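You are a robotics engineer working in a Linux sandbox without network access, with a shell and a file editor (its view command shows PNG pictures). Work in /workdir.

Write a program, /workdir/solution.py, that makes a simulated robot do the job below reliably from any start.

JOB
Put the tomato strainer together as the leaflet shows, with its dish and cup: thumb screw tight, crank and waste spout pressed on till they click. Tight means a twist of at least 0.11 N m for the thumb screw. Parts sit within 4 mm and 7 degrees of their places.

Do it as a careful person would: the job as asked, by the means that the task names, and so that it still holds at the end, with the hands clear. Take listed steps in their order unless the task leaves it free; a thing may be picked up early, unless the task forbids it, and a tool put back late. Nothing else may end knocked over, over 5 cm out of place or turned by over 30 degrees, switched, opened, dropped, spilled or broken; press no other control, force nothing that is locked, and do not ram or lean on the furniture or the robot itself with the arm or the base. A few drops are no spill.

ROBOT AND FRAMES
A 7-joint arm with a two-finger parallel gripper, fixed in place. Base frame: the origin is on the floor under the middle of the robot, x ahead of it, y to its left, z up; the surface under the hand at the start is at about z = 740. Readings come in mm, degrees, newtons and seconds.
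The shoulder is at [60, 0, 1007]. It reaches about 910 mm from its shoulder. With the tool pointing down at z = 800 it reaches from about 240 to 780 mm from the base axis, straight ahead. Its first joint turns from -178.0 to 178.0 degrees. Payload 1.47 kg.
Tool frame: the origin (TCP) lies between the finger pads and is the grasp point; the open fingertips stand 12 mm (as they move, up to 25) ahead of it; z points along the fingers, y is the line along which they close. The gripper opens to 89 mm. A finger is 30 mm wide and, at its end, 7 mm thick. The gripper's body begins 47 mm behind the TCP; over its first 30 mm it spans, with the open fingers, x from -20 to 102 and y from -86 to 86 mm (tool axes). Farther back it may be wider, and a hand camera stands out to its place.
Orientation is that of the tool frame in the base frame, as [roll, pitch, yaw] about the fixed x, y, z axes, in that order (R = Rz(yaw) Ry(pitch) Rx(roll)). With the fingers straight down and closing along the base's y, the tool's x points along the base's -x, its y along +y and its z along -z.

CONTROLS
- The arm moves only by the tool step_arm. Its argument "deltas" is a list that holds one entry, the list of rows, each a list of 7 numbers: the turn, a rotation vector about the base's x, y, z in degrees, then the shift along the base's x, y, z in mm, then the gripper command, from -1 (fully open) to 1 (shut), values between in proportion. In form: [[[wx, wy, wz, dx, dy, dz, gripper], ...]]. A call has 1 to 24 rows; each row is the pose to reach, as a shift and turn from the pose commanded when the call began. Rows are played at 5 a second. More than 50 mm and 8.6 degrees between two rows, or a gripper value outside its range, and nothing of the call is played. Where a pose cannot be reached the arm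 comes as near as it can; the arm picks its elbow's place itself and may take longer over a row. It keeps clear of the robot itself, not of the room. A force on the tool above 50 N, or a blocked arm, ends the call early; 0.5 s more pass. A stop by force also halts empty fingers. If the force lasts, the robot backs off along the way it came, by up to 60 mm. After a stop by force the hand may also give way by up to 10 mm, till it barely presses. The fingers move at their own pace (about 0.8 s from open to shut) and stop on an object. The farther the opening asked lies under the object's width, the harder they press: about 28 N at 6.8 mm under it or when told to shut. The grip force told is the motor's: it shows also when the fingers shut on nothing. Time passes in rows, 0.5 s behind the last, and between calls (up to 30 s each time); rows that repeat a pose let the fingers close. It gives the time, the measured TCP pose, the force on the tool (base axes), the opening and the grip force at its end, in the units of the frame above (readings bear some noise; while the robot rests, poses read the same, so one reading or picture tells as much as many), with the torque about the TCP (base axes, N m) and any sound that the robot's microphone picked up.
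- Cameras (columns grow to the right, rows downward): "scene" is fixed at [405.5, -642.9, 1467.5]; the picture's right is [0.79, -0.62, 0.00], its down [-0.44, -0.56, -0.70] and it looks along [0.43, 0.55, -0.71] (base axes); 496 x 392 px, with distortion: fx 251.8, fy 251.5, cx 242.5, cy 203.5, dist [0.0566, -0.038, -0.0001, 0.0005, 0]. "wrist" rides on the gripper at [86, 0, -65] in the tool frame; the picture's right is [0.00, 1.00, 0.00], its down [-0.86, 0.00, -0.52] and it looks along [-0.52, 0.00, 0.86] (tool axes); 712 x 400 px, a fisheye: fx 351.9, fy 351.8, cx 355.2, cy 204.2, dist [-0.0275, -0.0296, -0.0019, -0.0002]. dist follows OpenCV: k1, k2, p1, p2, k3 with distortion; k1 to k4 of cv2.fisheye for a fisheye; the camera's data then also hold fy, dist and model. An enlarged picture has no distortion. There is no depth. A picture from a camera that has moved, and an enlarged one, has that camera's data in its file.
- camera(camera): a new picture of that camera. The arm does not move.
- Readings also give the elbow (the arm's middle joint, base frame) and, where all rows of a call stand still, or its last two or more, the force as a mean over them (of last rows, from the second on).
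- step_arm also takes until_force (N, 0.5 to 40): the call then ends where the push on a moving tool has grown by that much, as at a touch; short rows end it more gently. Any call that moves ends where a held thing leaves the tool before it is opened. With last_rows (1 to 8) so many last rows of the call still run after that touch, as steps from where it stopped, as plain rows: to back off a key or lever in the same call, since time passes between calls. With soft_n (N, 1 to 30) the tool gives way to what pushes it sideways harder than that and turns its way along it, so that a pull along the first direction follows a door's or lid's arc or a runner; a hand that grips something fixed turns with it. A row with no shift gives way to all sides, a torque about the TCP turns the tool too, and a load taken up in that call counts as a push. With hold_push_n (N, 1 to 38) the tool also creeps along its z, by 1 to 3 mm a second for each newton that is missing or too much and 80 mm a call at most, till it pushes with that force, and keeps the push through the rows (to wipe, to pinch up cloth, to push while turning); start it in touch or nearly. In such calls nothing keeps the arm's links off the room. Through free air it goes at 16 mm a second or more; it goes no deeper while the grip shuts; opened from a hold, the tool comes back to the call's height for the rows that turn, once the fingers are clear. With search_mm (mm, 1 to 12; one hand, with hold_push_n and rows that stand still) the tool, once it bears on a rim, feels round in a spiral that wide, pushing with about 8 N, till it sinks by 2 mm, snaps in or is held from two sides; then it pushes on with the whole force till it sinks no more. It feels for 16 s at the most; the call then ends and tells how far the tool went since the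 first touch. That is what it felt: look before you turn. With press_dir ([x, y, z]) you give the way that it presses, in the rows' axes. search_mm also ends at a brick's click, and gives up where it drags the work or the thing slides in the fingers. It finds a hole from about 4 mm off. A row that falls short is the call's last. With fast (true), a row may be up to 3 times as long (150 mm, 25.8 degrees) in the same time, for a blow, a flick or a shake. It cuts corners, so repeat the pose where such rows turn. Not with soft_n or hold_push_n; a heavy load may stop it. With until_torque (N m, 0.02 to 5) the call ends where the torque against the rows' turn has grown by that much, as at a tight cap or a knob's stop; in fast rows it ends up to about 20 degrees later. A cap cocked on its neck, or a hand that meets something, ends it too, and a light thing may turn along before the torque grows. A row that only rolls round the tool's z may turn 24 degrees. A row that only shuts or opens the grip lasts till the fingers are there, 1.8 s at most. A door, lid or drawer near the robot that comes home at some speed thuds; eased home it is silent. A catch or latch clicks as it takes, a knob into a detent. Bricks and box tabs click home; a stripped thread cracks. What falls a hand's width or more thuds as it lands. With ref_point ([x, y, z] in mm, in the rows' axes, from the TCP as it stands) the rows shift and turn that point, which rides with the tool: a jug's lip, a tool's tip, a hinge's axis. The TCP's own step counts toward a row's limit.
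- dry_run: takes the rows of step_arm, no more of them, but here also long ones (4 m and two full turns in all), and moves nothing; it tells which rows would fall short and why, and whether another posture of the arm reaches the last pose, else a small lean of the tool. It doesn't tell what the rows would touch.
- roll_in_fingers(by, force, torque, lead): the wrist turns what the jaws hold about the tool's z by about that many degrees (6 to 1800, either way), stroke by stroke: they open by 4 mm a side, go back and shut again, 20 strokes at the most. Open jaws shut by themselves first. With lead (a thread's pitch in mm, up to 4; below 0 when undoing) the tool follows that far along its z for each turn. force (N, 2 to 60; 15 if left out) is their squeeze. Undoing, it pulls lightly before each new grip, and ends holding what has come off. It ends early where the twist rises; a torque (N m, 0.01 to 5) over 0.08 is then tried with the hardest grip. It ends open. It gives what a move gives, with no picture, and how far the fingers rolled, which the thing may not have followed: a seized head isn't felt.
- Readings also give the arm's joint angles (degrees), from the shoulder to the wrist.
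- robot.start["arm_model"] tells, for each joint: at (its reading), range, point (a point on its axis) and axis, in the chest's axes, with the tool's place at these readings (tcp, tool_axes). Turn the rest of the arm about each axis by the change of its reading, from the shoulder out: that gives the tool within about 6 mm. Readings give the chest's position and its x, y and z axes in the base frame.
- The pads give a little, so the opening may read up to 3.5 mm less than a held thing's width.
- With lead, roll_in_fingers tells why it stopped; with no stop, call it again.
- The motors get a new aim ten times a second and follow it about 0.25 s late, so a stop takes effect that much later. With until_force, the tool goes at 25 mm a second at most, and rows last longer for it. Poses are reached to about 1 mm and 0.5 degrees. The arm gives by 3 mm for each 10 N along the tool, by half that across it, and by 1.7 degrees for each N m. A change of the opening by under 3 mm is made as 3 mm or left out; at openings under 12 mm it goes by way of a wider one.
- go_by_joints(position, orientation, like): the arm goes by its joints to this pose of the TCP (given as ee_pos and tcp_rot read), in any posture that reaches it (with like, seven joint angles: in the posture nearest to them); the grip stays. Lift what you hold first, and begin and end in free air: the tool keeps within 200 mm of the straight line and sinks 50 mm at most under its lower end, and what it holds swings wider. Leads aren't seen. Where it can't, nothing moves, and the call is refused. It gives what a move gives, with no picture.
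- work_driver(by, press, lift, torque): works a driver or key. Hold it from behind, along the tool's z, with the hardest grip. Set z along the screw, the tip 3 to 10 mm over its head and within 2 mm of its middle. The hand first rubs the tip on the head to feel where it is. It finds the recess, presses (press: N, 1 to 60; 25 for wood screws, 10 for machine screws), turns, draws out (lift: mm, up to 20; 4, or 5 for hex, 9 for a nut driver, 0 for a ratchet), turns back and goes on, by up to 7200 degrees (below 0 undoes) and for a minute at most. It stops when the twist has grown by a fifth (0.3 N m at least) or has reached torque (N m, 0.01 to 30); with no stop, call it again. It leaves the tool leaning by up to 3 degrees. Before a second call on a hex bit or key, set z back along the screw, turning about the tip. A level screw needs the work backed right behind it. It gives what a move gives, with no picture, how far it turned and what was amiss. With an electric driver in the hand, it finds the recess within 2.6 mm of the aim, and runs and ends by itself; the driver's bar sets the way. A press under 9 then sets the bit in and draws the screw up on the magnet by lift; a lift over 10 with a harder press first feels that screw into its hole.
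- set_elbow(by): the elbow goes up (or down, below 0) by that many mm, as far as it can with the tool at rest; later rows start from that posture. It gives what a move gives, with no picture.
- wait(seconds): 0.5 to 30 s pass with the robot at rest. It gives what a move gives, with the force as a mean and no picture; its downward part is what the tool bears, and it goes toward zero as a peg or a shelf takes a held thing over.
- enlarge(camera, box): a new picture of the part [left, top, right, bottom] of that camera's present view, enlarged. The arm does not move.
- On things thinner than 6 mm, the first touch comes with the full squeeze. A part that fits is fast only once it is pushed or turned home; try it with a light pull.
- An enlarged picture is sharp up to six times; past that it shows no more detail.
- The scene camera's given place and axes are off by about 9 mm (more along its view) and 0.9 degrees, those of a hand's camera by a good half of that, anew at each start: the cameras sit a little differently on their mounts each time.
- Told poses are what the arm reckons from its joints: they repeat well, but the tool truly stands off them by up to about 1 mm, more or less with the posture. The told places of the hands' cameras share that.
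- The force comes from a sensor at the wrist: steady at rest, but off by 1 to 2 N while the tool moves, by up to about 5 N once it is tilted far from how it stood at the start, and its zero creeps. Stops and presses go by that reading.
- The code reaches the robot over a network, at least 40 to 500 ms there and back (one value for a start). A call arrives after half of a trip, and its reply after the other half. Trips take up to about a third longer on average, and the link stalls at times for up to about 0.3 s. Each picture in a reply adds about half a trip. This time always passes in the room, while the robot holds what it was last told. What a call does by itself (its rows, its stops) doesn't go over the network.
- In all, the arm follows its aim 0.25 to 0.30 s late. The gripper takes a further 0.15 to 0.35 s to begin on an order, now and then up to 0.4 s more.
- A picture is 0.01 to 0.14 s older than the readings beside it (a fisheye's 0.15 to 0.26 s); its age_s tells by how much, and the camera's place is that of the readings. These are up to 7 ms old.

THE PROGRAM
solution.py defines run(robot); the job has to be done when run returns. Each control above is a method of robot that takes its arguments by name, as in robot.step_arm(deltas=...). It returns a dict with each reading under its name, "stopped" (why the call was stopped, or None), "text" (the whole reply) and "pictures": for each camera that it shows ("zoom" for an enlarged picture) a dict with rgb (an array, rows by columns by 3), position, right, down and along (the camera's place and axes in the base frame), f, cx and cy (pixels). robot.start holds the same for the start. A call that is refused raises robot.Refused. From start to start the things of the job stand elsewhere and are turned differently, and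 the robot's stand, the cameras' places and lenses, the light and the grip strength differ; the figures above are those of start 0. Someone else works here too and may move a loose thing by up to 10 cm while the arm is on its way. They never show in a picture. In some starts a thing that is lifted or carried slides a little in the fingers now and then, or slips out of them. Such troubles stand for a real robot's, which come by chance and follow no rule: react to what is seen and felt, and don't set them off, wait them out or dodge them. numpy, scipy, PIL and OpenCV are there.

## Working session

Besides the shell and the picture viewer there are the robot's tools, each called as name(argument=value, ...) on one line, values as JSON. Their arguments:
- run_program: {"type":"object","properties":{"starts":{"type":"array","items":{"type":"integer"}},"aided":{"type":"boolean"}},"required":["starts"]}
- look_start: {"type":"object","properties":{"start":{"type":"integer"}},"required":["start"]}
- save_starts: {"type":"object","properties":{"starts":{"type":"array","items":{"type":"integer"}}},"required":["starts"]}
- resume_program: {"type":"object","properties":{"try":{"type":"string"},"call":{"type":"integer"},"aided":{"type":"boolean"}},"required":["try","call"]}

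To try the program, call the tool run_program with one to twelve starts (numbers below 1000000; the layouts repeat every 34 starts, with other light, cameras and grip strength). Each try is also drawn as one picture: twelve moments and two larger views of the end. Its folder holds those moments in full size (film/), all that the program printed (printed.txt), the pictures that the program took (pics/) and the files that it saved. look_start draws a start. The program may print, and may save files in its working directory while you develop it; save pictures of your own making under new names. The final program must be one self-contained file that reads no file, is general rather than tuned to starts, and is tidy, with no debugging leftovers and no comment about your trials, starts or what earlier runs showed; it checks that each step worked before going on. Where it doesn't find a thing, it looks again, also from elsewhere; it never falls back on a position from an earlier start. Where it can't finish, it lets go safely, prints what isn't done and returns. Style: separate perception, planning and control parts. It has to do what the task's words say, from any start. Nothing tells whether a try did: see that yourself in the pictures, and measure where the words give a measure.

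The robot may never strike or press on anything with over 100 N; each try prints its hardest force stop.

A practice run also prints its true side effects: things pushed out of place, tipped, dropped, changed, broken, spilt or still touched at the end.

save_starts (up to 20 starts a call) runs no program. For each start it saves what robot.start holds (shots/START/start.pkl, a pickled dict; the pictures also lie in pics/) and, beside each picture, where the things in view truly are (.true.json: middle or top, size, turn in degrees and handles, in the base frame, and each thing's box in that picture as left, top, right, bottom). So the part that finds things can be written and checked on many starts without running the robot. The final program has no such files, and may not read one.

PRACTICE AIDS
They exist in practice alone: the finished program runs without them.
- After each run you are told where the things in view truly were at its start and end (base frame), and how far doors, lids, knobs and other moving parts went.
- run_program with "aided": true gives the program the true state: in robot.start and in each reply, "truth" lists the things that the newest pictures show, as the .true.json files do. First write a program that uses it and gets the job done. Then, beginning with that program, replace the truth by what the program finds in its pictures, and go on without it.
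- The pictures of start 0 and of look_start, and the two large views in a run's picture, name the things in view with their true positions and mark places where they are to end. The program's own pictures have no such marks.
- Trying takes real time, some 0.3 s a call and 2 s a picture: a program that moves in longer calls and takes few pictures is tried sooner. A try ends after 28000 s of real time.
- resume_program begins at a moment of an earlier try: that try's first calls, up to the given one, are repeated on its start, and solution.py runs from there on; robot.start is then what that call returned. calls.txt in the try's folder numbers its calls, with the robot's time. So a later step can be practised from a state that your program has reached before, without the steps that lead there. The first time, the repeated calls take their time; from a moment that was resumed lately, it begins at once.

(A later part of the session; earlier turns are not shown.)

```bash
cd /workdir; cat src/00_head* src/10_shapes* src/15_parts* src/17_arm* src/18_steps*
```

```text
"""Puts the tomato strainer together as its leaflet shows.

Order of work: dish, cup, auger, screen, thumb screw, bushing, crank, spout,
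hopper, plunger.  Lengths are in mm, angles in degrees, poses are 4x4 matrices
in the robot's base frame.

Parts of this file: geometry, models, perception, planning, control, the job.
"""
from collections import Counter
from contextlib import contextmanager, suppress
from functools import lru_cache
from itertools import product
from operator import itemgetter

import cv2
import numpy as np
from scipy.ndimage import gaussian_filter1d
from scipy.sparse.csgraph import dijkstra
from scipy.spatial.transform import Rotation


# =============================================================================
# Geometry
# =============================================================================

X, Y, Z = np.eye(3)


def unit(v):
    v = np.asarray(v, float)
    return v / np.maximum(np.linalg.norm(v, axis=-1, keepdims=True), 1e-12)


def norm(v):
    return float(np.linalg.norm(v))


def rot(vector):
    """Rotation matrix of a rotation vector in degrees."""
    return Rotation.from_rotvec(np.array(vector, float), degrees=True).as_matrix()


def rotvec(matrix):
    return Rotation.from_matrix(matrix).as_rotvec(degrees=True)


def roll_pitch_yaw(matrix):
    yaw = heading(matrix[:, 0])
    pitch = float(np.degrees(np.arctan2(-matrix[2, 0], np.hypot(*matrix[:2, 0]))))
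    return [heading((rot(Y * -pitch) @ rot(Z * -yaw) @ matrix)[1:, 1]), pitch, yaw]


def pose(position=(0, 0, 0), axes=None):
    T = np.eye(4)
    T[:3, 3] = position
    if axes is not None:
        T[:3, :3] = axes
    return T


def inverse(T):
    return pose(-T[:3, :3].T @ T[:3, 3], T[:3, :3].T)


def apply(T, points):
    return np.asarray(points, float) @ T[:3, :3].T + T[:3, 3]


def shifted(T, shift):
    return pose(T[:3, 3] + shift, T[:3, :3])


def turned(T, vector, about):
    """T turned by a rotation vector about the given point."""
    R = rot(vector)
    return pose(np.asarray(about) - R @ about, R) @ T


def axes_from(z, x):
    """Axes with the given z, and with x as near as can be to the given one."""
    z = unit(z)
    y = unit(np.cross(z, x))
    return np.column_stack([np.cross(y, z), y, z])


def bearing(degrees):
    """Level unit vector with that heading."""
    return rot(Z * degrees)[:, 0]


def heading(v):
    return float(np.degrees(np.arctan2(v[1], v[0])))


def angle_between(a, b):
    return float(np.degrees(np.arccos(np.clip(unit(a) @ unit(b), -1, 1))))


def shortest_turn(a, b):
    """Rotation vector that takes direction a to direction b."""
    return unit(np.cross(a, b)) * angle_between(a, b)


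def turn_between(A, B):
    """The angle between two poses' axes."""
    return float(np.degrees(np.arccos(np.clip((np.trace(A[:3, :3].T @ B[:3, :3]) - 1) / 2, -1, 1))))


def is_near(A, B, distance, angle):
    return norm((A - B)[:3, 3]) <= distance and turn_between(A, B) <= angle


def wrapped(degrees):
    return (degrees + 180) % 360 - 180


# =============================================================================
# Models: solids, the parts, the stand
# =============================================================================

class Lathe:
    """Solid of revolution about its z; profile is a closed list of (r, z)."""

    def __init__(self, colour, profile, place=None, smooth=()):
        self.colour = colour
        self.profile = np.array(profile, float)
        self.place = pose() if place is None else place
        self.faces = [(a, b) for a, b in zip(self.profile, np.roll(self.profile, -1, 0))
                      if a[0] > 0 or b[0] > 0]
        self.creases = [p for i, p in enumerate(self.profile) if p[0] > 0 and i not in smooth]

    @staticmethod
    def ring(r, z, count):
        a = np.arange(count) * 2 * np.pi / count
        return np.column_stack([r * np.cos(a), r * np.sin(a), np.full(count, z)])

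    def edges(self, eye, spacing):
        """Points and tangents of the creases, and of the outline seen from the eye."""
        points, tangents = [], []
        for r, z in self.creases:
            ring = self.ring(r, z, max(10, int(2 * np.pi * r / spacing)))
            points.append(ring)
            tangents.append(np.cross(Z, ring))
        for (r0, z0), (r1, z1) in self.faces:
            if z1 - z0 < 1:
                continue
            cosine = (r0 + (r1 - r0) / (z1 - z0) * (eye[2] - z0)) / max(np.hypot(*eye[:2]), 1e-6)
            if abs(cosine) >= 1:
                continue
            for side in (-1, 1):
                out = bearing(heading(eye) + side * np.degrees(np.arccos(cosine)))
                line = sample_line(r0 * out + z0 * Z, r1 * out + z1 * Z, spacing / 2)
                points.append(line[0])
                tangents.append(line[1])
        return np.vstack(points), np.vstack(tangents)

    def hides(self, points, rays):
        hidden = np.zeros(len(points), bool)
        p, d = points[:, :2], rays[:, :2]
        with np.errstate(divide='ignore', invalid='ignore'):
            for (r0, z0), (r1, z1) in self.faces:
                if z0 == z1:
                    s = (z0 - points[:, 2]) / rays[:, 2]
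                    r = np.linalg.norm(p + d * s[:, None], axis=1)
                    hidden |= (s > 0) & (r > min(r0, r1)) & (r < max(r0, r1))
                    continue
                slope = (r1 - r0) / (z1 - z0)
                r, dr = r0 + slope * (points[:, 2] - z0), slope * rays[:, 2]
                a, b, c = (d * d).sum(1) - dr * dr, (p * d).sum(1) - r * dr, (p * p).sum(1) - r * r
                root = np.sqrt(b * b - a * c)
                for s in ((-b - root) / a, (-b + root) / a):
                    z = points[:, 2] + s * rays[:, 2]
                    hidden |= (s > 0) & (z > min(z0, z1)) & (z < max(z0, z1))
        return hidden

    def lumps(self):
        """Point sets whose convex hulls make up the solid's outer form."""
        return [np.vstack([self.ring(*a, 20), self.ring(*b, 20)]) for a, b in self.faces if b[1] > a[1]]

    def distance(self, points):
        """Distance of points from the surface, below zero inside."""
        flat = np.column_stack([np.hypot(points[:, 0], points[:, 1]), points[:, 2]])
        nearest = np.full(len(points), np.inf)
        inside = np.zeros(len(points), bool)
        for a, b in self.faces:
            t = np.clip((flat - a) @ (b - a) / ((b - a) @ (b - a)), 0, 1)
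            nearest = np.minimum(nearest, np.linalg.norm(flat - a - t[:, None] * (b - a), axis=1))
            if a[1] != b[1]:
                t = (flat[:, 1] - a[1]) / (b[1] - a[1])
                inside ^= (t >= 0) & (t < 1) & (flat[:, 0] < a[0] + t * (b[0] - a[0]))
        return np.where(inside, -nearest, nearest)


class Block:
    """Box between two corners, with its upright edges rounded; with a wall, an open tray."""
    FOOT, RIM = 5.0, 0.6  # a tray is rounded: its outline is that far above its bottom, and below its top

    def __init__(self, colour, low, high, place=None, corner=0.0, wall=0.0):
        self.colour, self.corner, self.wall = colour, corner, wall
        low, high = np.array(low, float), np.array(high, float)
        self.half = (high - low) / 2
        self.place = (pose() if place is None else place) @ pose((low + high) / 2)

    def loop(self, z, inset=0.0):
        radius = max(self.corner - inset, 0.0)
        arc = (0, 30, 60, 90) if radius else (0,)
        reach = self.half * (1, 1, 0) - (radius + inset) * (X + Y)
        return np.array([reach * np.sign(bearing(q + 45)) + radius * bearing(q + a) + z * Z
                         for q in (0, 90, 180, 270) for a in arc])

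    def edges(self, eye, spacing):
        top, bottom = self.loop(self.half[2]), self.loop(-self.half[2])
        lines = [] if self.corner else list(zip(top, bottom))
        if self.wall:
            inner, foot = self.loop(self.half[2], self.wall), self.loop(self.FOOT - self.half[2], self.RIM)
            for i in range(len(top)):
                faces_eye = np.cross(top[i] - top[i - 1], Z) @ (eye - top[i]) > 0
                lines += [(loop[i - 1], loop[i]) for loop in ((inner, foot) if faces_eye else (top - Z * self.RIM,))]
        else:
            lines += [(loop[i - 1], loop[i]) for loop in (top, bottom) for i in range(len(top))]
        points, tangents = zip(*(sample_line(a, b, spacing) for a, b in lines))
        return np.vstack(points), np.vstack(tangents)

    def hides(self, points, rays):
        half = self.half - 0.3 * self.corner * (X + Y) - Z * self.wall / 2
        with np.errstate(divide='ignore', invalid='ignore'):
            a, b = (-half - points) / rays, (half - points) / rays
            enter, leave = np.minimum(a, b).max(1), np.maximum(a, b).min(1)
            hidden = leave > np.maximum(enter, 0)
            if self.wall:
                hidden &= (points + rays * np.maximum(enter, 0)[:, None])[:, 2] < half[2] - 1
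        return hidden

    def lumps(self):
        return [np.vstack([self.loop(self.half[2]), self.loop(-self.half[2], self.wall)])]

    def distance(self, points):
        q = np.abs(points[:, :2]) - self.half[:2] + self.corner
        side = np.linalg.norm(np.maximum(q, 0), axis=1) + np.minimum(q.max(1), 0) - self.corner
        q = np.column_stack([side, np.abs(points[:, 2]) - self.half[2]])
        outer = np.linalg.norm(np.maximum(q, 0), axis=1) + np.minimum(q.max(1), 0)
        if not self.wall:
            return outer
        return np.maximum(outer, np.minimum(-side - self.wall, points[:, 2] + self.half[2] - self.wall))


class Coil:
    """Round bead wound about z; stations lists (z, outer radius) for each half turn."""

    def __init__(self, colour, stations, bead):
        self.colour, self.bead, self.place = colour, bead, pose()
        stations = np.array(stations, float)
        steps = np.arange(len(stations))
        t = np.arange(0, steps[-1] + 1e-6, 1 / 18)
        r = np.interp(t, steps, stations[:, 1]) - bead
        self.path = np.column_stack([r * np.cos(np.pi * t), -r * np.sin(np.pi * t),
                                     np.interp(t, steps, stations[:, 0])])

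    def edges(self, eye, spacing):
        tangents = np.gradient(self.path, axis=0)
        out = self.bead * unit(np.cross(tangents, eye - self.path))
        return np.vstack([self.path + out, self.path - out]), np.vstack([tangents, tangents])

    def hides(self, points, rays):
        along = rays @ self.path.T - (points * rays).sum(1)[:, None]
        square = (points ** 2).sum(1)[:, None] + (self.path ** 2).sum(1) - 2 * points @ self.path.T
        return ((along > 0) & (square - along ** 2 < (0.9 * self.bead) ** 2)).any(1)

    def lumps(self):
        ball = self.bead * np.vstack([np.eye(3), -np.eye(3)])
        return [(self.path[i:i + 7:3, None] + ball).reshape(-1, 3) for i in range(0, len(self.path) - 1, 6)]

    def distance(self, points):
        return np.linalg.norm(points[:, None] - self.path[::3], axis=2).min(1) - self.bead


def sample_line(a, b, spacing):
    count = max(1, int(norm(b - a) / spacing))
    t = (np.arange(count)[:, None] + 0.5) / count
    return a + t * (b - a), np.tile(b - a, (count, 1))


class Shape:
    """A thing made of solids, whose edges are known to within exact_to."""

    def __init__(self, *solids, exact_to=0.45):
        self.solids, self.exact_to = solids, exact_to
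        self.lumps = [(s.colour, apply(s.place, lump)) for s in solids for lump in s.lumps()]
        self.points = np.vstack([lump for _, lump in self.lumps])
        self.lump_centres = np.array([lump.mean(0) for _, lump in self.lumps])
        self.round = not any(isinstance(s, Block) for s in solids)
        self.centre = (self.points.min(0) + self.points.max(0)) / 2
        self.radius = float(np.linalg.norm(self.points - self.centre, axis=1).max())

    def edges(self, T, eye, spacing):
        """Points and tangents, in the base frame, of the edges that the eye sees."""
        points, tangents = [], []
        for solid in self.solids:
            place = T @ solid.place
            p, t = solid.edges(apply(inverse(place), eye), spacing)
            points.append(apply(place, p))
            tangents.append(unit(t) @ place[:3, :3].T)
        points, tangents = np.vstack(points), np.vstack(tangents)
        seen = ~self.hides(T, points, eye)
        return points[seen], tangents[seen]

    def hides(self, T, points, eye):
        """Which of the points the thing, at T, hides from the eye."""
        rays = unit(eye - points)
        hidden = np.zeros(len(points), bool)
        for solid in self.solids:
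            place = T @ solid.place
            hidden |= solid.hides(apply(inverse(place), points + 0.8 * rays), rays @ place[:3, :3])
        return hidden

    def skin(self, spacing):
        """Points all over the outer form, about that far apart."""
        points = []
        for _, lump in self.lumps:
            a, b = np.split(lump, 2)
            loops = [a + t * (b - a) for t in np.linspace(0, 1, int(norm(b[0] - a[0]) / spacing) + 2)]
            for loop in loops + [(loop + loop.mean(0)) / 2 for loop in (a, b)]:
                for p, q in zip(loop, np.roll(loop, -1, 0)):
                    points.append(np.linspace(p, q, int(norm(q - p) / spacing) + 1, endpoint=False))
        points = np.vstack(points)
        return points[np.unique(np.round(points / (0.5 * spacing)), axis=0, return_index=True)[1]]

    def distance(self, T, points):
        return np.min([s.distance(apply(inverse(T @ s.place), points)) for s in self.solids], axis=0)


def rod(colour, *outline, **more):
    """Solid lathe from its outer (r, z) points, by rising z."""
    return Lathe(colour, [*outline, (0, outline[-1][1]), (0, outline[0][1])], **more)


# The stand's frame lies on the table under the throat; its x points to the spout.
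AXIS_HEIGHT = 104.8
BARREL = pose((0, 0, AXIS_HEIGHT), axes_from(X, -Z))
BOARD_TOP, THROAT_TOP, BOSS_TOP = 12.0, 154.8, 144.8
REAR_X, BOSS_X, MOUTH_X = -40.0, 63.0, 75.0

STAND = Shape(
    Block('wood', (-59.8, -69.9, 0), (257.8, 69.9, BOARD_TOP), corner=2),
    Lathe('pale', [(26.9, -37.5), (26.9, 46), (31.4, 50), (31.4, MOUTH_X), (27.1, MOUTH_X), (25.4, 72.5),
                   (25.4, 50), (21.9, 50), (19.9, 47.6), (19.9, -30), (10.3, -30), (10.3, -38), (11.8, REAR_X),
                   (22.8, REAR_X)], BARREL),
    Lathe('pale', [(24, 114), (24, THROAT_TOP), (20.4, THROAT_TOP), (18.4, 152.5), (18.4, 114)], smooth=(0, 4)),
    Lathe('pale', [(8, 132), (8, BOSS_TOP), (4.6, BOSS_TOP), (3.1, 143.1), (3.1, 132)],
          pose((BOSS_X, 0, 0)), smooth=(0, 4)),
    rod('pale', (40, BOARD_TOP), (40, 18.8)),
    Block('pale', (-18, -13, 15), (18, 13, 82), corner=3),
    *(rod('pale', (4.4, BOARD_TOP), (4.4, 13.5), place=pose((x, y, 0)), smooth=(0,))
      for x in (-48, 246) for y in (-58, 58)))

SHAPES = {
    'stand': STAND,
    'leaflet': Shape(*(Block('pale', (x, -1, 0), (x + 105, 1, 282), pose((0, 96.5 * side, 0), rot(X * 20 * side)))
                       for x in (-210, -105, 0, 105) for side in (-1, 1))),
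< truncated lines 360-398 >
...ef on_table(name, T):
    """T lifted or lowered till the thing touches the table."""
    return shifted(T, Z * (TABLE - apply(T, SHAPES[name].points)[:, 2].min()))


def resting(name, tilt):
    """A thing on the table, its z tilted from upright about its x."""
    return on_table(name, pose(axes=rot(X * tilt)))


# How things may lie on a level surface (tilts from upright); the first way is the handiest.
TILTS = {'dish': (0, 180), 'cup': (0, 86.7, 180), 'auger': (90, 95.8), 'screen': (98.6, 90, 0),
         'screw': (90, 180), 'bushing': (90, 180, 0), 'crank': (-90, 90), 'spout': (90, 0, 180),
         'hopper': (0, 59.5, 180), 'plunger': (0, 92.3, 180)}
CRADLED = ('auger', 'screen', 'bushing', 'spout')


def attitudes(name):
    """All ways that a thing may lie, the one in which it is laid out first."""
    cradled = [pose(Z * CRADLE, rot(X * 90))] if name in CRADLED else []
    return cradled + [resting(name, tilt) for tilt in TILTS.get(name, (0,))]


# =============================================================================
# Models: the arm and its hand
# =============================================================================

SHOULDER = np.array([60.0, 0.0, 1007.0])
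UPPER_ARM = np.array([52.5, 0.0, 293.0])
FOREARM = np.array([-77.5, 0.0, 342.5])
WRIST_TO_TCP = np.array([-76.0, 0.0, 247.0])
JOINT_RANGE = np.array([[-175, 175], [-116, 118], [-175, 175], [-3, 181], [-175, 175], [-95, 178], [-175, 175]])
FULL_OPENING = 88.8


def about(axis, radians):
    """A stack of rotations about one axis."""
    return Rotation.from_rotvec(np.multiply.outer(np.atleast_1d(radians), axis)).as_matrix()


def elbow_and_wrist(joints):
    q = np.radians(np.atleast_2d(joints)).T
    upper = about(Z, q[0]) @ about(Y, q[1]) @ about(Z, q[2])
    elbow = SHOULDER + upper @ UPPER_ARM
    return elbow, elbow + upper @ about(Y, q[3]) @ FOREARM


def arm_chain(joints):
    """The tool's pose, and each joint's axis with a point on it."""
    T, axes, points = pose(SHOULDER), [], []
    links = (0 * Z, 0 * Z, UPPER_ARM, FOREARM, 0 * Z, WRIST_TO_TCP, 0 * Z)
    for axis, angle, link in zip((Z, Y, Z, Y, Z, Y, Z), joints, links):
        axes.append(T[:3, :3] @ axis)
        points.append(T[:3, 3])
        T = T @ pose(axes=rot(axis * angle)) @ pose(link)
    return T * (-1, -1, 1, 1), np.array(axes), np.array(points)


def tool_pose(joints):
    return arm_chain(joints)[0]


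def followed(joints, tool):
    """The joint angles with which the arm goes on from those to a near tool pose; None where it can't."""
    for _ in range(8):
        T, axes, points = arm_chain(joints)
        if is_near(T, tool, 1, 0.7):
            return joints
        J = np.hstack([np.radians(np.cross(axes, T[:3, 3] - points)), 3 * axes]).T
        error = np.r_[(tool - T)[:3, 3], 3 * rotvec(tool[:3, :3] @ T[:3, :3].T)]
        joints = np.clip(joints + J.T @ np.linalg.solve(J @ J.T + 0.02 * np.eye(6), error), *JOINT_RANGE.T)
    return None


def postures(tool, margin=4.0):
    """All joint angles that reach a tool pose, one for each step of the last joint."""
    q7 = np.radians(np.arange(-172.0, 173.0, 4.0))
    hand = tool[:3, :3] @ about(Z, -q7 - np.pi)
    span = tool[:3, 3] - hand @ WRIST_TO_TCP - SHOULDER
    a, b = norm(UPPER_ARM), norm(FOREARM)
    cosine = ((span ** 2).sum(1) - a * a - b * b) / (2 * a * b)
    q4 = np.arccos(np.clip(cosine, -1, 1)) + np.arctan2(*UPPER_ARM[::2]) - np.arctan2(*FOREARM[::2])
    in_forearm = about(Y, -q4) @ UPPER_ARM + FOREARM
    in_hand = np.einsum('nji,nj->ni', hand, span)
    ratio = in_forearm[:, 2] / np.hypot(in_hand[:, 0], in_hand[:, 2])
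    solvable = (np.abs(cosine) < 0.985) & (np.abs(ratio) < 1)
    found = []
    for side in (1, -1):
        q6 = side * np.arccos(np.clip(ratio, -1, 1)) - np.arctan2(in_hand[:, 0], in_hand[:, 2])
        between = np.einsum('nij,nj->ni', about(Y, q6), in_hand)
        q5 = np.arctan2(in_forearm[:, 1], in_forearm[:, 0]) - np.arctan2(between[:, 1], between[:, 0])
        upper = hand @ about(Y, -q6) @ about(Z, -q5) @ about(Y, -q4)
        for lean in (1, -1):
            q1 = np.arctan2(lean * upper[:, 1, 2], lean * upper[:, 0, 2])
            q2 = lean * np.arccos(np.clip(upper[:, 2, 2], -1, 1))
            q3 = np.arctan2(lean * upper[:, 2, 1], -lean * upper[:, 2, 0])
            found.append(np.column_stack([q1, q2, q3, q4, q5, q6, q7])[solvable])
    q = np.degrees(np.vstack(found))
    q[:, [0, 2, 4]] = wrapped(q[:, [0, 2, 4]])
    q[:, 5] = wrapped(q[:, 5] - 40) + 40
    return q[np.all((q > JOINT_RANGE[:, 0] + margin) & (q < JOINT_RANGE[:, 1] - margin), axis=1)]


def awkwardness(joints):
    """Small for a posture with the elbow up, the wrist bent but not flipped, and the joints away from their ends."""
    joints = np.atleast_2d(joints)
    elbow, wrist = elbow_and_wrist(joints)
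    side = unit(np.cross(Z, wrist - SHOULDER))
    up = unit(np.cross(wrist - SHOULDER, side))
    swivel = np.degrees(np.arctan2(((elbow - SHOULDER) * side).sum(1), ((elbow - SHOULDER) * up).sum(1)))
    room = np.minimum(joints - JOINT_RANGE[:, 0], JOINT_RANGE[:, 1] - joints)
    return (np.abs(swivel) + np.maximum(25 - room, 0).sum(1) + np.maximum(60 - joints[:, 3], 0)
            + 0.3 * np.abs(joints[:, 2]) + 0.15 * np.abs(joints[:, 4]) + 0.5 * np.maximum(25 - np.abs(joints[:, 5]), 0))


def is_cramped(joints):
    """Whether a joint is near the end of its range."""
    margin = np.array([15, 15, 15, 13, 20, 40, 15])
    return bool(np.any((joints < JOINT_RANGE[:, 0] + margin) | (joints > JOINT_RANGE[:, 1] - margin)))


def best_posture(tool):
    """The handiest joint angles for a tool pose, or None where it is out of reach."""
    found = postures(tool)
    if len(found) == 0:
        return None
    cost = awkwardness(found)
    return found[cost.argmin()] if cost.min() < 90 else None


def fingertip(opening):
    """How far the fingertips stand ahead of the TCP."""
    return float(np.sqrt(53.0 ** 2 - (opening / 2 - 10.5) ** 2)) - 28.5


def hand_shape(opening):
    tip, gap = fingertip(opening), opening / 2
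    solids = [Block('pale', (-27, -54, -80), (27, 54, -47), corner=15)]
    for side in (pose(), pose(axes=rot(Z * 180))):
        solids += [Block('black', (-15.6, gap - 0.2, tip - 41), (15.6, gap + 6.3, tip), side),
                   Block('black', (-8, gap + 6, tip - 41), (8, gap + 13, tip - 9), side),
                   Block('black', (-14, gap, tip - 56), (14, gap + 20, tip - 38), side),
                   Block('black', (-14, gap, tip - 62), (14, gap + 32, tip - 51), side),
                   Block('black', (-13, gap, tip - 90), (13, 54 + 0.72 * gap, tip - 59), side)]
    return Shape(*solids)


BACK_OF_HAND = Shape(Block('pale', (-38, -54, -165), (38, 54, -80), corner=25),
                     Block('pale', (-58, -15, -125), (-35, 15, -82)),
                     Block('black', (36, -12, -135), (100, 12, -95)),
                     Block('black', (75, -20, -106), (116, 20, -62)),
                     rod('pale', (45, -290), (45, -165))).skin(16)


@lru_cache(None)
def hand_skin(opening):
    hand = hand_shape(opening)
    return np.vstack([hand.points, hand.skin(8), BACK_OF_HAND])


def tool_axes(facing, lean=0.0, towards=None):
    """Fingers down with the camera's side facing that heading, then swung up towards a heading."""
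    towards = facing if towards is None else towards
    return rot(bearing(towards - 90) * lean) @ axes_from(-Z, bearing(facing))


# =============================================================================
# Models: how the parts are held, and where they go
# =============================================================================

class Grip:
    """The tool's pose in a part's frame, with the fingers closed on a point of it.

    The fingers close along one direction and reach past the point along another (approach); pitch
    swings the hand about the first, and the point then lies to the leading corner of the pads, by
    aside at the most.  squeeze is the opening asked for when holding, and slack how much wider than
    the part the fingers come.  A makeshift grip serves only to lay the part out anew.  The hand comes
    and goes upright, or if aslant, along its fingers.
    """
    HALF_PAD = 15.0

    def __init__(self, point, closing, approach, width, reach, pitch, cost, slack,
                 squeeze=0, aside=15, makeshift=False, aslant=False):
        self.approach, self.width, self.squeeze = approach, width, squeeze
        self.makeshift, self.aslant = makeshift, aslant
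        self.opening, self.release = width + slack, width + min(slack, 14)
        self.cost = cost + 0.25 * abs(pitch) + 5 * (20 - slack)
        z = rot(closing * pitch) @ approach
        x = np.cross(closing, z)
        aside = np.clip(self.HALF_PAD - 0.7 * reach, 0, aside) * min(abs(pitch) / 30, 1)
        depth = (reach - (self.HALF_PAD - aside) * abs(x @ approach)) / (z @ approach)
        self.tool = pose(point + z * (depth - fingertip(width)) - x * aside * np.sign(x @ approach), axes_from(z, x))

    def drawn_back(self, tool, far):
        return shifted(tool, far * (-tool[:3, 2] if self.aslant else Z))


def grips(point, closing, approach, width, reach, pitches, costs=(0, 0), **more):
    """Grips for some pitches, with the camera on the one side and on the other."""
    return [Grip(np.array(point, float), side * closing, approach, width, reach, side * pitch, cost, slack, **more)
            for slack in (20, 9) for pitch in pitches for side, cost in zip((1, -1), costs)]


def across(station, width, reach, pitches, costs=(0, 0), **more):
    """Grips across a round part.  A pitch swings the hand to its +z; the first cost is for the camera there."""
    return grips((0, 0, station), Y, -X, width, reach, [-pitch for pitch in pitches], costs, **more)


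def from_end(station, end, width, reach, pitches, cost=0, **more):
    """Grips across a round part from its +z or -z end."""
    return grips((0, 0, station), Y, -end * Z, width, reach, pitches, (cost, cost), **more)


def last_resort(width, *points, turns=(90,)):
    """Shallow grips from many sides, round axes along z through the points, for a part that lies in a corner."""
    return [grip for point, turn in product(points, turns) for approach in (bearing(turn + 90), Z, -Z)
            for grip in grips(point, bearing(turn), approach, width, 4.5, (0, 20, -20, 40, -40), (60, 60),
                              squeeze=width - 5, makeshift=True, aslant=True)]


GRIPS = {
    'dish': (grips((0, 52, 32), Y, -Z, 3.8, 14, (0, 20, -20, 40, -40))
             + grips((43, 0, 32), X, -Z, 3.8, 14, (0, 20, -20, 40, -40), (5, 5))),
    'cup': (from_end(47, 1, 55, 18, (0, 20, 40, 55)) + across(30, 53, 14, (0, 30, -30, -50), (40, 40))
            + from_end(10, -1, 51, 10, (30, 50), 40)),
    'auger': (across(170, 30, 12, (0, 20, 35), (0, 60)) + across(170, 30, 12, (-25, 50), (50, 70))
              + across(95, 37, 12, (0, 30, -30), makeshift=True)
              + across(25, 10, 6, (0, -30), (60, 60), makeshift=True)),
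    'screen': (across(62, 38, 10, (0, 20, 35), (0, 60)) + across(80, 34, 10, (0, 45, 60, -30), (50, 70))
               + across(15, 49.5, 10, (0, -30, -50), makeshift=True) + last_resort(26, Z * 102)),
    'screw': (across(31, 24.5, 10, (45, 30, 22, 15), (70, 0))
              + across(31, 24.5, 10, (0, -12, -22, -32, -45, -60), (20, 0))
              + grips((0, 0, 19), Z, -X, 38, 10, (0, 22, -22, 30, -30, 40, -40), makeshift=True)
              + across(3, 5.6, 6, (0, -20, -35), (30, 30), makeshift=True)
              + from_end(28, -1, 24.5, 8, (55, 62), aside=7, makeshift=True) + last_resort(24.5, Z * 31)),
    'bushing': (across(27.5, 31, 4.5, (0,), (0, 60), squeeze=28.5)
                + from_end(16, 1, 31, 5.5, (60, 45, 30), 30, squeeze=28.5)
                + across(15, 31, 9, (0, 30, -30, -45, -60), squeeze=27, makeshift=True)
                + from_end(12, -1, 31, 7.5, (0, 30, 45, 55, 62), squeeze=27, aside=7, makeshift=True)
                + from_end(17, 1, 31, 12, (0, 30, 45), squeeze=27, makeshift=True) + last_resort(32, Z * 15)),
    'crank': (grips((35, 0, 21.6), Z, -Y, 6.7, 6.5, (0, 12, -12, 25, -25, 40, -40), (0, 25))
              + grips((68, 0, 48), X, -Y, 22, 7, (0, 30, -30), makeshift=True)
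              + grips((0, 0, 1), X, -Y, 22, 7, (0,), (30, 30), makeshift=True)
              + grips((35, 0, 21.6), -Z, Y, 6.7, 6.5, (0, 12, -12, 25, -25, 40, -40), (0, 25))
              + grips((68, 0, 48), X, Y, 22, 7, (0, 30, -30), makeshift=True)
              + grips((0, 0, 1), X, Y, 22, 7, (0,), (30, 30), makeshift=True)
              + last_resort(22, (68, 0, 58), Z * 8, turns=range(0, 360, 30))),
    'spout': (across(27, 36, 6, (0,), (0, 30)) + across(30, 36, 12, (25, 45, 60, -25, -45, -60), (10, 30))
              + last_resort(36, Z * 8, Z * 42)),
    'hopper': (grips((56, 0, 80), X, -Z, 5, 10, (0, 20, -20, 35, -35, 50, -50))
               + from_end(8, -1, 36, 6, (0, 56, 62, 68), aside=5, makeshift=True)),
    'plunger': (from_end(120, 1, 31.5, 12, (0, 20, 35, 50)) + across(120, 31.5, 11, (30, 0, -30), (20, 20))
                + across(70, 22, 8, (0, 30, -30, 50, -50), makeshift=True)
                + last_resort(27, Z * 8) + last_resort(31.5, Z * 121)),
}


class Seat:
    """A part's place in the stand's frame, and the way there.

    out: the direction from which it comes; legs: (distance from its place, mm a row), the first
    being where it is still free; push: the force (N) at which it is taken to have met something;
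    borne: where along its z the seat bears it.
    """

    def __init__(self, home, out, legs, push, borne=15.0, snaps=False):
        self.home, self.out, self.legs, self.push, self.snaps = home, out, legs, push, snaps
        self.lead, self.borne = legs[0][0], Z * borne


def on_axis(x, direction):
    return pose((x, 0, AXIS_HEIGHT), axes_from(direction, -Z))


# In the leaflet's order.
SEATS = {
    'dish': Seat(pose((124, 0, 14)), Z, ((45, 0), (10, 4), (-3, 1.5)), 4),
    'cup': Seat(pose((212, 0, 14)), Z, ((50, 0), (12, 4), (-3, 1.5)), 4),
    'auger': Seat(on_axis(-72, X), X, ((160, 0), (90, 5), (70, 2), (8, 5), (-4, 1.2)), 12, borne=110),
    'screen': Seat(on_axis(50, X), X, ((118, 0), (32, 5), (15, 1.2), (-5, 1.2)), 12),
    'screw': Seat(pose((BOSS_X, 0, BOSS_TOP - 10)), Z, ((45, 0), (15, 4), (-2, 0.8)), 8),
    'bushing': Seat(on_axis(-31, -X), -X, ((48, 0), (32, 1.5), (12, 3), (-3, 1)), 9),
    'crank': Seat(on_axis(-53, -X), -X, ((27, 0), (13, 1.5), (5, 2), (-4, 1)), 9, snaps=True),
    'spout': Seat(on_axis(149, X), X, ((22, 0), (-4, 1.2)), 12, snaps=True),
    'hopper': Seat(pose((0, 0, THROAT_TOP - 15)), Z, ((45, 0), (20, 4), (-3, 1.2)), 6),
    'plunger': Seat(pose((0, 0, THROAT_TOP - 17)), Z, ((115, 0), (34, 5), (20, 1.5), (7, 3), (-3, 1.2)), 5, borne=40),
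}
SCREW_TRAVEL, SCREW_PITCH, SCREW_TWIST = 6.0, 1.0, 0.2
SCREEN_DROOP, SCREEN_TURN, SPOUT_SAG = 2.5, 12.0, 3.0
```

```bash
cd /workdir; cat src/15_parts.py | sed -n 15,70p; cat src/20_view.py
```

```text
                   (25.4, 50), (21.9, 50), (19.9, 47.6), (19.9, -30), (10.3, -30), (10.3, -38), (11.8, REAR_X),
                   (22.8, REAR_X)], BARREL),
    Lathe('pale', [(24, 114), (24, THROAT_TOP), (20.4, THROAT_TOP), (18.4, 152.5), (18.4, 114)], smooth=(0, 4)),
    Lathe('pale', [(8, 132), (8, BOSS_TOP), (4.6, BOSS_TOP), (3.1, 143.1), (3.1, 132)],
          pose((BOSS_X, 0, 0)), smooth=(0, 4)),
    rod('pale', (40, BOARD_TOP), (40, 18.8)),
    Block('pale', (-18, -13, 15), (18, 13, 82), corner=3),
    *(rod('pale', (4.4, BOARD_TOP), (4.4, 13.5), place=pose((x, y, 0)), smooth=(0,))
      for x in (-48, 246) for y in (-58, 58)))

SHAPES = {
    'stand': STAND,
    'leaflet': Shape(*(Block('pale', (x, -1, 0), (x + 105, 1, 282), pose((0, 96.5 * side, 0), rot(X * 20 * side)))
                       for x in (-210, -105, 0, 105) for side in (-1, 1))),
    'rest': Shape(*(Block('wood', (x, -32, 0), (x + 111, 32, 10)) for x in np.arange(5) * 111 - 277.5)),
    'dish': Shape(Block('pale', (-45, -54.1, 0), (45, 54.1, 42.1), corner=11.75, wall=3.3)),
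    'cup': Shape(Lathe('yellow', [(25, 0), (28, 52), (24.9, 52), (22, 3), (0, 3), (0, 0)], smooth=(3,))),
    'auger': Shape(rod('pale', (3, 0), (4.9, 2), (4.9, 42)),
                   rod('pale', (19, 42), (19, 45.6), (11, 45.6), (11, 147), (4.1, 226.8), smooth=(2, 3)),
                   Coil('pale', [(50.9, 19), (62.8, 19), (74.7, 19), (86.6, 19), (98.5, 19), (110.5, 19),
                                  (121.9, 18.1), (130, 16.4), (138, 16.4), (146, 16.4), (154.1, 15.5),
                                  (162.1, 14.6), (170.2, 13.6), (178.2, 12.7), (186.3, 11.7), (194.3, 10.8),
                                  (202.3, 9.8), (210.3, 8.9), (218.4, 8)], 2.95)),
    'screen': Shape(Lathe('pale', [(22.9, 0), (24.9, 2), (24.9, 9), (22.8, 9), (22.8, 17), (24.9, 17), (24.9, 29),
                                   (21.6, 29), (13, 96), (13, 108), (11.4, 110), (9, 110), (17.6, 0)])),
    'screw': Shape(rod('pale', (2, 0), (2.8, 1), (2.8, 19.7), smooth=(1,)),
                   rod('black', (4.9, 19.7), (4.9, 24), (12.2, 24), (12.2, 36.5), (10.7, 38))),
    'bushing': Shape(Lathe('blue', [(8.3, 0), (9.8, 1.8), (9.8, 9), (16, 9), (16, 21), (5.4, 21), (5.4, 2), (7, 0)])),
    'crank': Shape(Lathe('pale', [(11, 0), (11, 25), (0, 25), (0, 18), (5.4, 18), (5.4, 1.8), (7.3, 0)], smooth=(3, 4)),
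                   Block('pale', (8.5, -7, 18.35), (73.6, 7, 25)),
                   rod('orange', (7.8, 25), (11, 32), (11, 66), (6.9, 72), place=pose((68, 0, 0)), smooth=(1, 2))),
    'spout': Shape(Lathe('orange', [(18, 0), (18, 50), (14.3, 50), (9, 12), (13.4, 12), (13.4, 2.2), (15.1, 0)])),
    'hopper': Shape(Lathe('pale', [(18, 0), (18, 15), (24, 15), (24, 26.6), (58.4, 68.7), (58.4, 88), (53.7, 88),
                                    (53.7, 69), (20.3, 29), (14.6, 26), (14.6, 0)], smooth=(7, 8, 9)), exact_to=0.75),
    'plunger': Shape(rod('orange', (13.5, 0), (13.5, 29), (19.5, 29), (19.5, 34.2), (11, 40.2), (11, 111.5),
                         (15.9, 119), (15.9, 123.5), (10.8, 128.5), smooth=(1, 4, 5))),
    'block': Shape(Block('wood', (-56, -30, 0), (56, 30, 24)),
                   Lathe('wood', [(3.6, 23), (3.6, 24), (3.5, 24), (3.5, 23)], pose((-37, 0, 0)), smooth=(0, 1, 3)),
                   Lathe('wood', [(14.4, 23), (14.4, 24), (14.3, 24), (14.3, 23)], pose((31, 0, 0)), smooth=(0, 1, 3))),
}


# The colour by which each thing is first picked out, and the middle of that patch.
MARKS = {'stand': ('wood', (115, 0, 12)), 'leaflet': ('pale', (0, 0, 90)), 'rest': ('wood', (0, 0, 10)),
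         'block': ('wood', (0, 0, 15)), 'dish': ('pale', (0, 0, 21)), 'cup': ('yellow', (0, 0, 26)),
         'auger': ('pale', (0, 0, 115)), 'screen': ('pale', (0, 0, 45)), 'screw': ('black', (0, 0, 30)),
         'bushing': ('blue', (0, 0, 12)), 'crank': ('orange', (68, 0, 48)), 'spout': ('orange', (0, 0, 25)),
         'hopper': ('pale', (0, 0, 65)), 'plunger': ('orange', (0, 0, 62))}

TABLE, CRADLE = 740.0, 786.0


def on_table(name, T):
    """T lifted or lowered till the thing touches the table."""
    return shifted(T, Z * (TABLE - apply(T, SHAPES[name].points)[:, 2].min()))

# =============================================================================
# Perception: pictures, and fitting shapes to their edges
# =============================================================================

class View:
    """A picture of the hand's camera.  mount: the camera in the tool frame; covers: what may hide things."""

    def __init__(self, picture, tool, mount, covers=()):
        self.rgb = np.ascontiguousarray(picture['rgb'])
        self.camera = tool @ mount
        self.focal = np.array([picture['f'], picture.get('fy', picture['f'])])
        self.middle = np.array([picture['cx'], picture['cy']])
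        self.fisheye = np.array(picture['dist']) if picture.get('model') == 'fisheye' else None
        self.tool = tool
        self.covers = list(covers)
        self.size = np.array(self.rgb.shape[1::-1])
        lab = cv2.cvtColor(self.rgb.astype(np.float32) / 255, cv2.COLOR_RGB2Lab)
        self.lab = cv2.GaussianBlur(lab * np.float32((1, 1.6, 1.6)), (0, 0), 0.7)

    def shrunk(self, times):
        """An enlarged picture with fewer pixels."""
        cx, cy = (self.middle + 0.5) / times - 0.5
        rgb = cv2.resize(self.rgb, None, fx=1 / times, fy=1 / times, interpolation=cv2.INTER_AREA)
        picture = {'rgb': rgb, 'f': self.focal[0] / times, 'fy': self.focal[1] / times, 'cx': cx, 'cy': cy}
        return View(picture, self.tool, inverse(self.tool) @ self.camera, self.covers)

    @property
    def eye(self):
        return self.camera[:3, 3]

    def bend(self, angle):
        return angle * (1 + sum(k * angle ** (2 * i + 2) for i, k in enumerate(self.fisheye)))

    def project(self, points):
        c = apply(inverse(self.camera), np.atleast_2d(points))
        if self.fisheye is None:
            scale = 1 / np.maximum(c[:, 2], 1e-3)
        else:
            r = np.maximum(np.hypot(c[:, 0], c[:, 1]), 1e-9)
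            angle = np.arctan2(r, c[:, 2])
            scale = np.where(angle < 1.3, self.bend(angle), angle) / r
        return self.middle + self.focal * c[:, :2] * scale[:, None]

    def rays(self, pixels):
        xy = (np.atleast_2d(pixels) - self.middle) / self.focal
        if self.fisheye is not None:
            angles = np.linspace(0, 1.3, 200)
            r = np.maximum(np.linalg.norm(xy, axis=1), 1e-9)
            xy = xy * (np.tan(np.interp(r, self.bend(angles), angles)) / r)[:, None]
        return unit(np.column_stack([xy, np.ones(len(xy))])) @ self.camera[:3, :3].T

    def at_height(self, pixels, z):
        """Where the rays of the pixels meet the level z."""
        rays = self.rays(pixels)
        return self.eye + rays * ((z - self.eye[2]) / np.minimum(rays[:, 2], -1e-3))[:, None]

    def holds(self, pixels, margin=0):
        return np.all((pixels >= margin) & (pixels <= self.size - 1 - margin), axis=1)

    def scale_at(self, point):
        """Pixels to the mm."""
        return self.focal[0] / norm(point - self.eye)


class Matches:
    """The picture's edges that lie nearest to a shape's, within reach (mm)."""
    FAINT, CLEAR = 0.7, 3.0

    def __init__(self, view, shape, T, reach):
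        self.view = view
        scale = view.scale_at(apply(T, shape.centre))
        points, tangents = shape.edges(T, view.eye, max(7 / scale, shape.radius / 50))
        pixels = view.project(points)
        along = view.project(points + 0.1 * tangents) - pixels
        keep = view.holds(pixels, 4) & (np.linalg.norm(along, axis=1) > 0.025 * scale)
        self.in_picture = int(keep.sum())
        for cover, place in view.covers:
            if cover is not shape:
                keep[keep] = ~cover.hides(place, points[keep], view.eye)
        self.points = apply(inverse(T), points[keep])
        self.count = int(keep.sum())
        along = unit(along[keep])
        self.normals = along[:, ::-1] * (-1, 1)
        self.span = max(reach * scale, 2.0)
        self.targets, self.weights = pixels[keep], np.zeros(self.count)
        if self.count:
            self.search(along)

    def search(self, along):
        step = max(self.span / 20, 0.5)
        offsets = np.arange(-int(self.span / step) - 4, int(self.span / step) + 5) * step
        line = self.targets[:, None] + offsets[:, None] * self.normals[:, None]
        profile = np.mean([cv2.remap(self.view.lab, np.float32(line + k * along[:, None]), None, cv2.INTER_LINEAR,
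                                     borderMode=cv2.BORDER_REPLICATE) for k in (-3, -1, 1, 3)], axis=0)
        slope = gaussian_filter1d(profile, 1.3, axis=1, order=1, mode='nearest')
        strength = np.linalg.norm(slope, axis=2) / min(step, 1.0)
        before, here, after = strength[:, :-2], strength[:, 1:-1], strength[:, 2:]
        peaks = (here >= before) & (here > after) & (here > self.FAINT) & (np.abs(offsets[1:-1]) <= self.span)
        score = peaks * np.sqrt(here) * np.exp(-(offsets[1:-1] / self.span) ** 2)
        pick = np.arange(self.count), score.argmax(1)
        a, b, c = before[pick], here[pick], after[pick]
        found = offsets[1:-1][pick[1]] + step * np.clip(0.5 * (c - a) / np.maximum(2 * b - a - c, 1e-6), -1, 1)
        self.targets = self.targets + found[:, None] * self.normals
        self.weights = peaks[pick] * np.minimum(b / self.CLEAR, 1.0)

    def errors(self, T):
        return ((self.view.project(apply(T, self.points)) - self.targets) * self.normals).sum(1)

    def linearised(self, T):
        """Points, errors (pixels), the errors' gradients by the points, and robust weights."""
        points, errors = apply(T, self.points), self.errors(T)
        gradients = np.column_stack([(self.errors(shifted(T, 0.05 * axis)) - errors) / 0.05 for axis in (X, Y, Z)])
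        return points, errors, gradients, self.weights / (1 + (errors / max(self.span / 5, 0.7)) ** 2) ** 1.5


def motion_columns(points, gradients, frame):
    """How errors change as the points shift along (mm) and turn about (degrees) a frame's axes."""
    turning = np.cross(points - frame[:3, 3], gradients) * np.pi / 180
    return np.hstack([gradients @ frame[:3, :3], turning @ frame[:3, :3]])


def motion(six):
    return pose(six[:3], rot(six[3:]))


EDGE_NOISE = 2.5  # pixels; generous, since the errors of neighbouring points go together


def fit_pose(shape, guess, views, spread, frame=None, reaches=(4, 2, 1, 0.5)):
    """Refines a pose.  spread: how far the guess may be off along and about the frame's axes."""
    if frame is None:
        frame = pose(apply(guess, shape.centre))
    six, T = np.zeros(6), guess
    prior = np.diag(1 / np.square(spread))
    for reach in reaches:
        matches = [Matches(view, shape, T, reach) for view in views]
        for _ in range(4):
            H, g = prior.copy(), prior @ six
            for match in matches:
                points, errors, gradients, weights = match.linearised(T)
                J = motion_columns(points, gradients, frame @ pose(six[:3]))
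                H += J.T @ (J * weights[:, None]) / EDGE_NOISE ** 2
                g += J.T @ (weights * errors) / EDGE_NOISE ** 2
            six = six - np.linalg.solve(H, g)
            T = frame @ motion(six) @ inverse(frame) @ guess
    return T


def agreement(shape, T, views):
    """Share of the shape's visible edges that the pictures show at their place; each may be shifted a little.

    An edge counts the more, the fewer others tell the same about the pose.  What is all but hidden counts little.
    """
    hits, columns, in_picture = [], [], 0
    for view in views:
        here = T
        if len(views) > 1:
            here = fit_pose(shape, T, [view], (0.3, 0.3, 0.3, 0.01, 0.01, 0.01), reaches=(1.2, 0.6))
        match = Matches(view, shape, here, 2 * shape.exact_to)
        points, errors, gradients, _ = match.linearised(here)
        hits.append(match.weights * (np.abs(errors) < max(match.span / 2, 1.2)))
        columns.append(motion_columns(points, gradients, pose(apply(here, shape.centre))))
        in_picture += match.in_picture
    hits, J = np.concatenate(hits), np.vstack(columns)
    weights = (J @ np.linalg.inv(J.T @ J + np.eye(6)) * J).sum(1) + 6 / max(len(hits), 1)
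    return hits @ weights / max(weights.sum(), 1) * min(len(hits) / max(0.2 * in_picture, 30), 1)


def fit_stand_and_mount(seen, mount, views):
    """Fits the stand's pose and the camera's seat on the hand to views, given where each view shows the stand."""
    spread = [50, 50, 0.6, 0.06, 0.06, 20] + [6, 6, 6, 1, 1, 1] + [0.35, 0.35, 0.35, 0.04, 0.04, 0.04] * len(views)
    prior, state = np.diag(1 / np.square(spread)), np.zeros(len(spread))
    T = stand = pose((*seen[0][:2, 3], TABLE), rot(Z * heading(seen[0][:3, 0])))
    for first in (True, False, False):
        matches = [Matches(view, STAND, place if first else T, 0.8) for view, place in zip(views, seen)]
        for _ in range(3):
            H, g = prior.copy(), prior @ state
            for i, match in enumerate(matches):
                points, errors, gradients, weights = match.linearised(T)
                weights = match.weights if first else weights
                J = np.zeros((len(points), len(state)))
                J[:, :6] = motion_columns(points, gradients, T)
                J[:, 6:12] = J[:, 12 + 6 * i:18 + 6 * i] = -motion_columns(points, gradients, match.view.camera)
                H += J.T @ (J * weights[:, None]) / EDGE_NOISE ** 2
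                g += J.T @ (weights * errors) / EDGE_NOISE ** 2
            state = state - np.linalg.solve(H, g)
            T, seat = stand @ motion(state[:6]), mount @ motion(state[6:12])
            for i, view in enumerate(views):
                view.camera = view.tool @ seat @ motion(state[12 + 6 * i:18 + 6 * i])
    return T, seat
```

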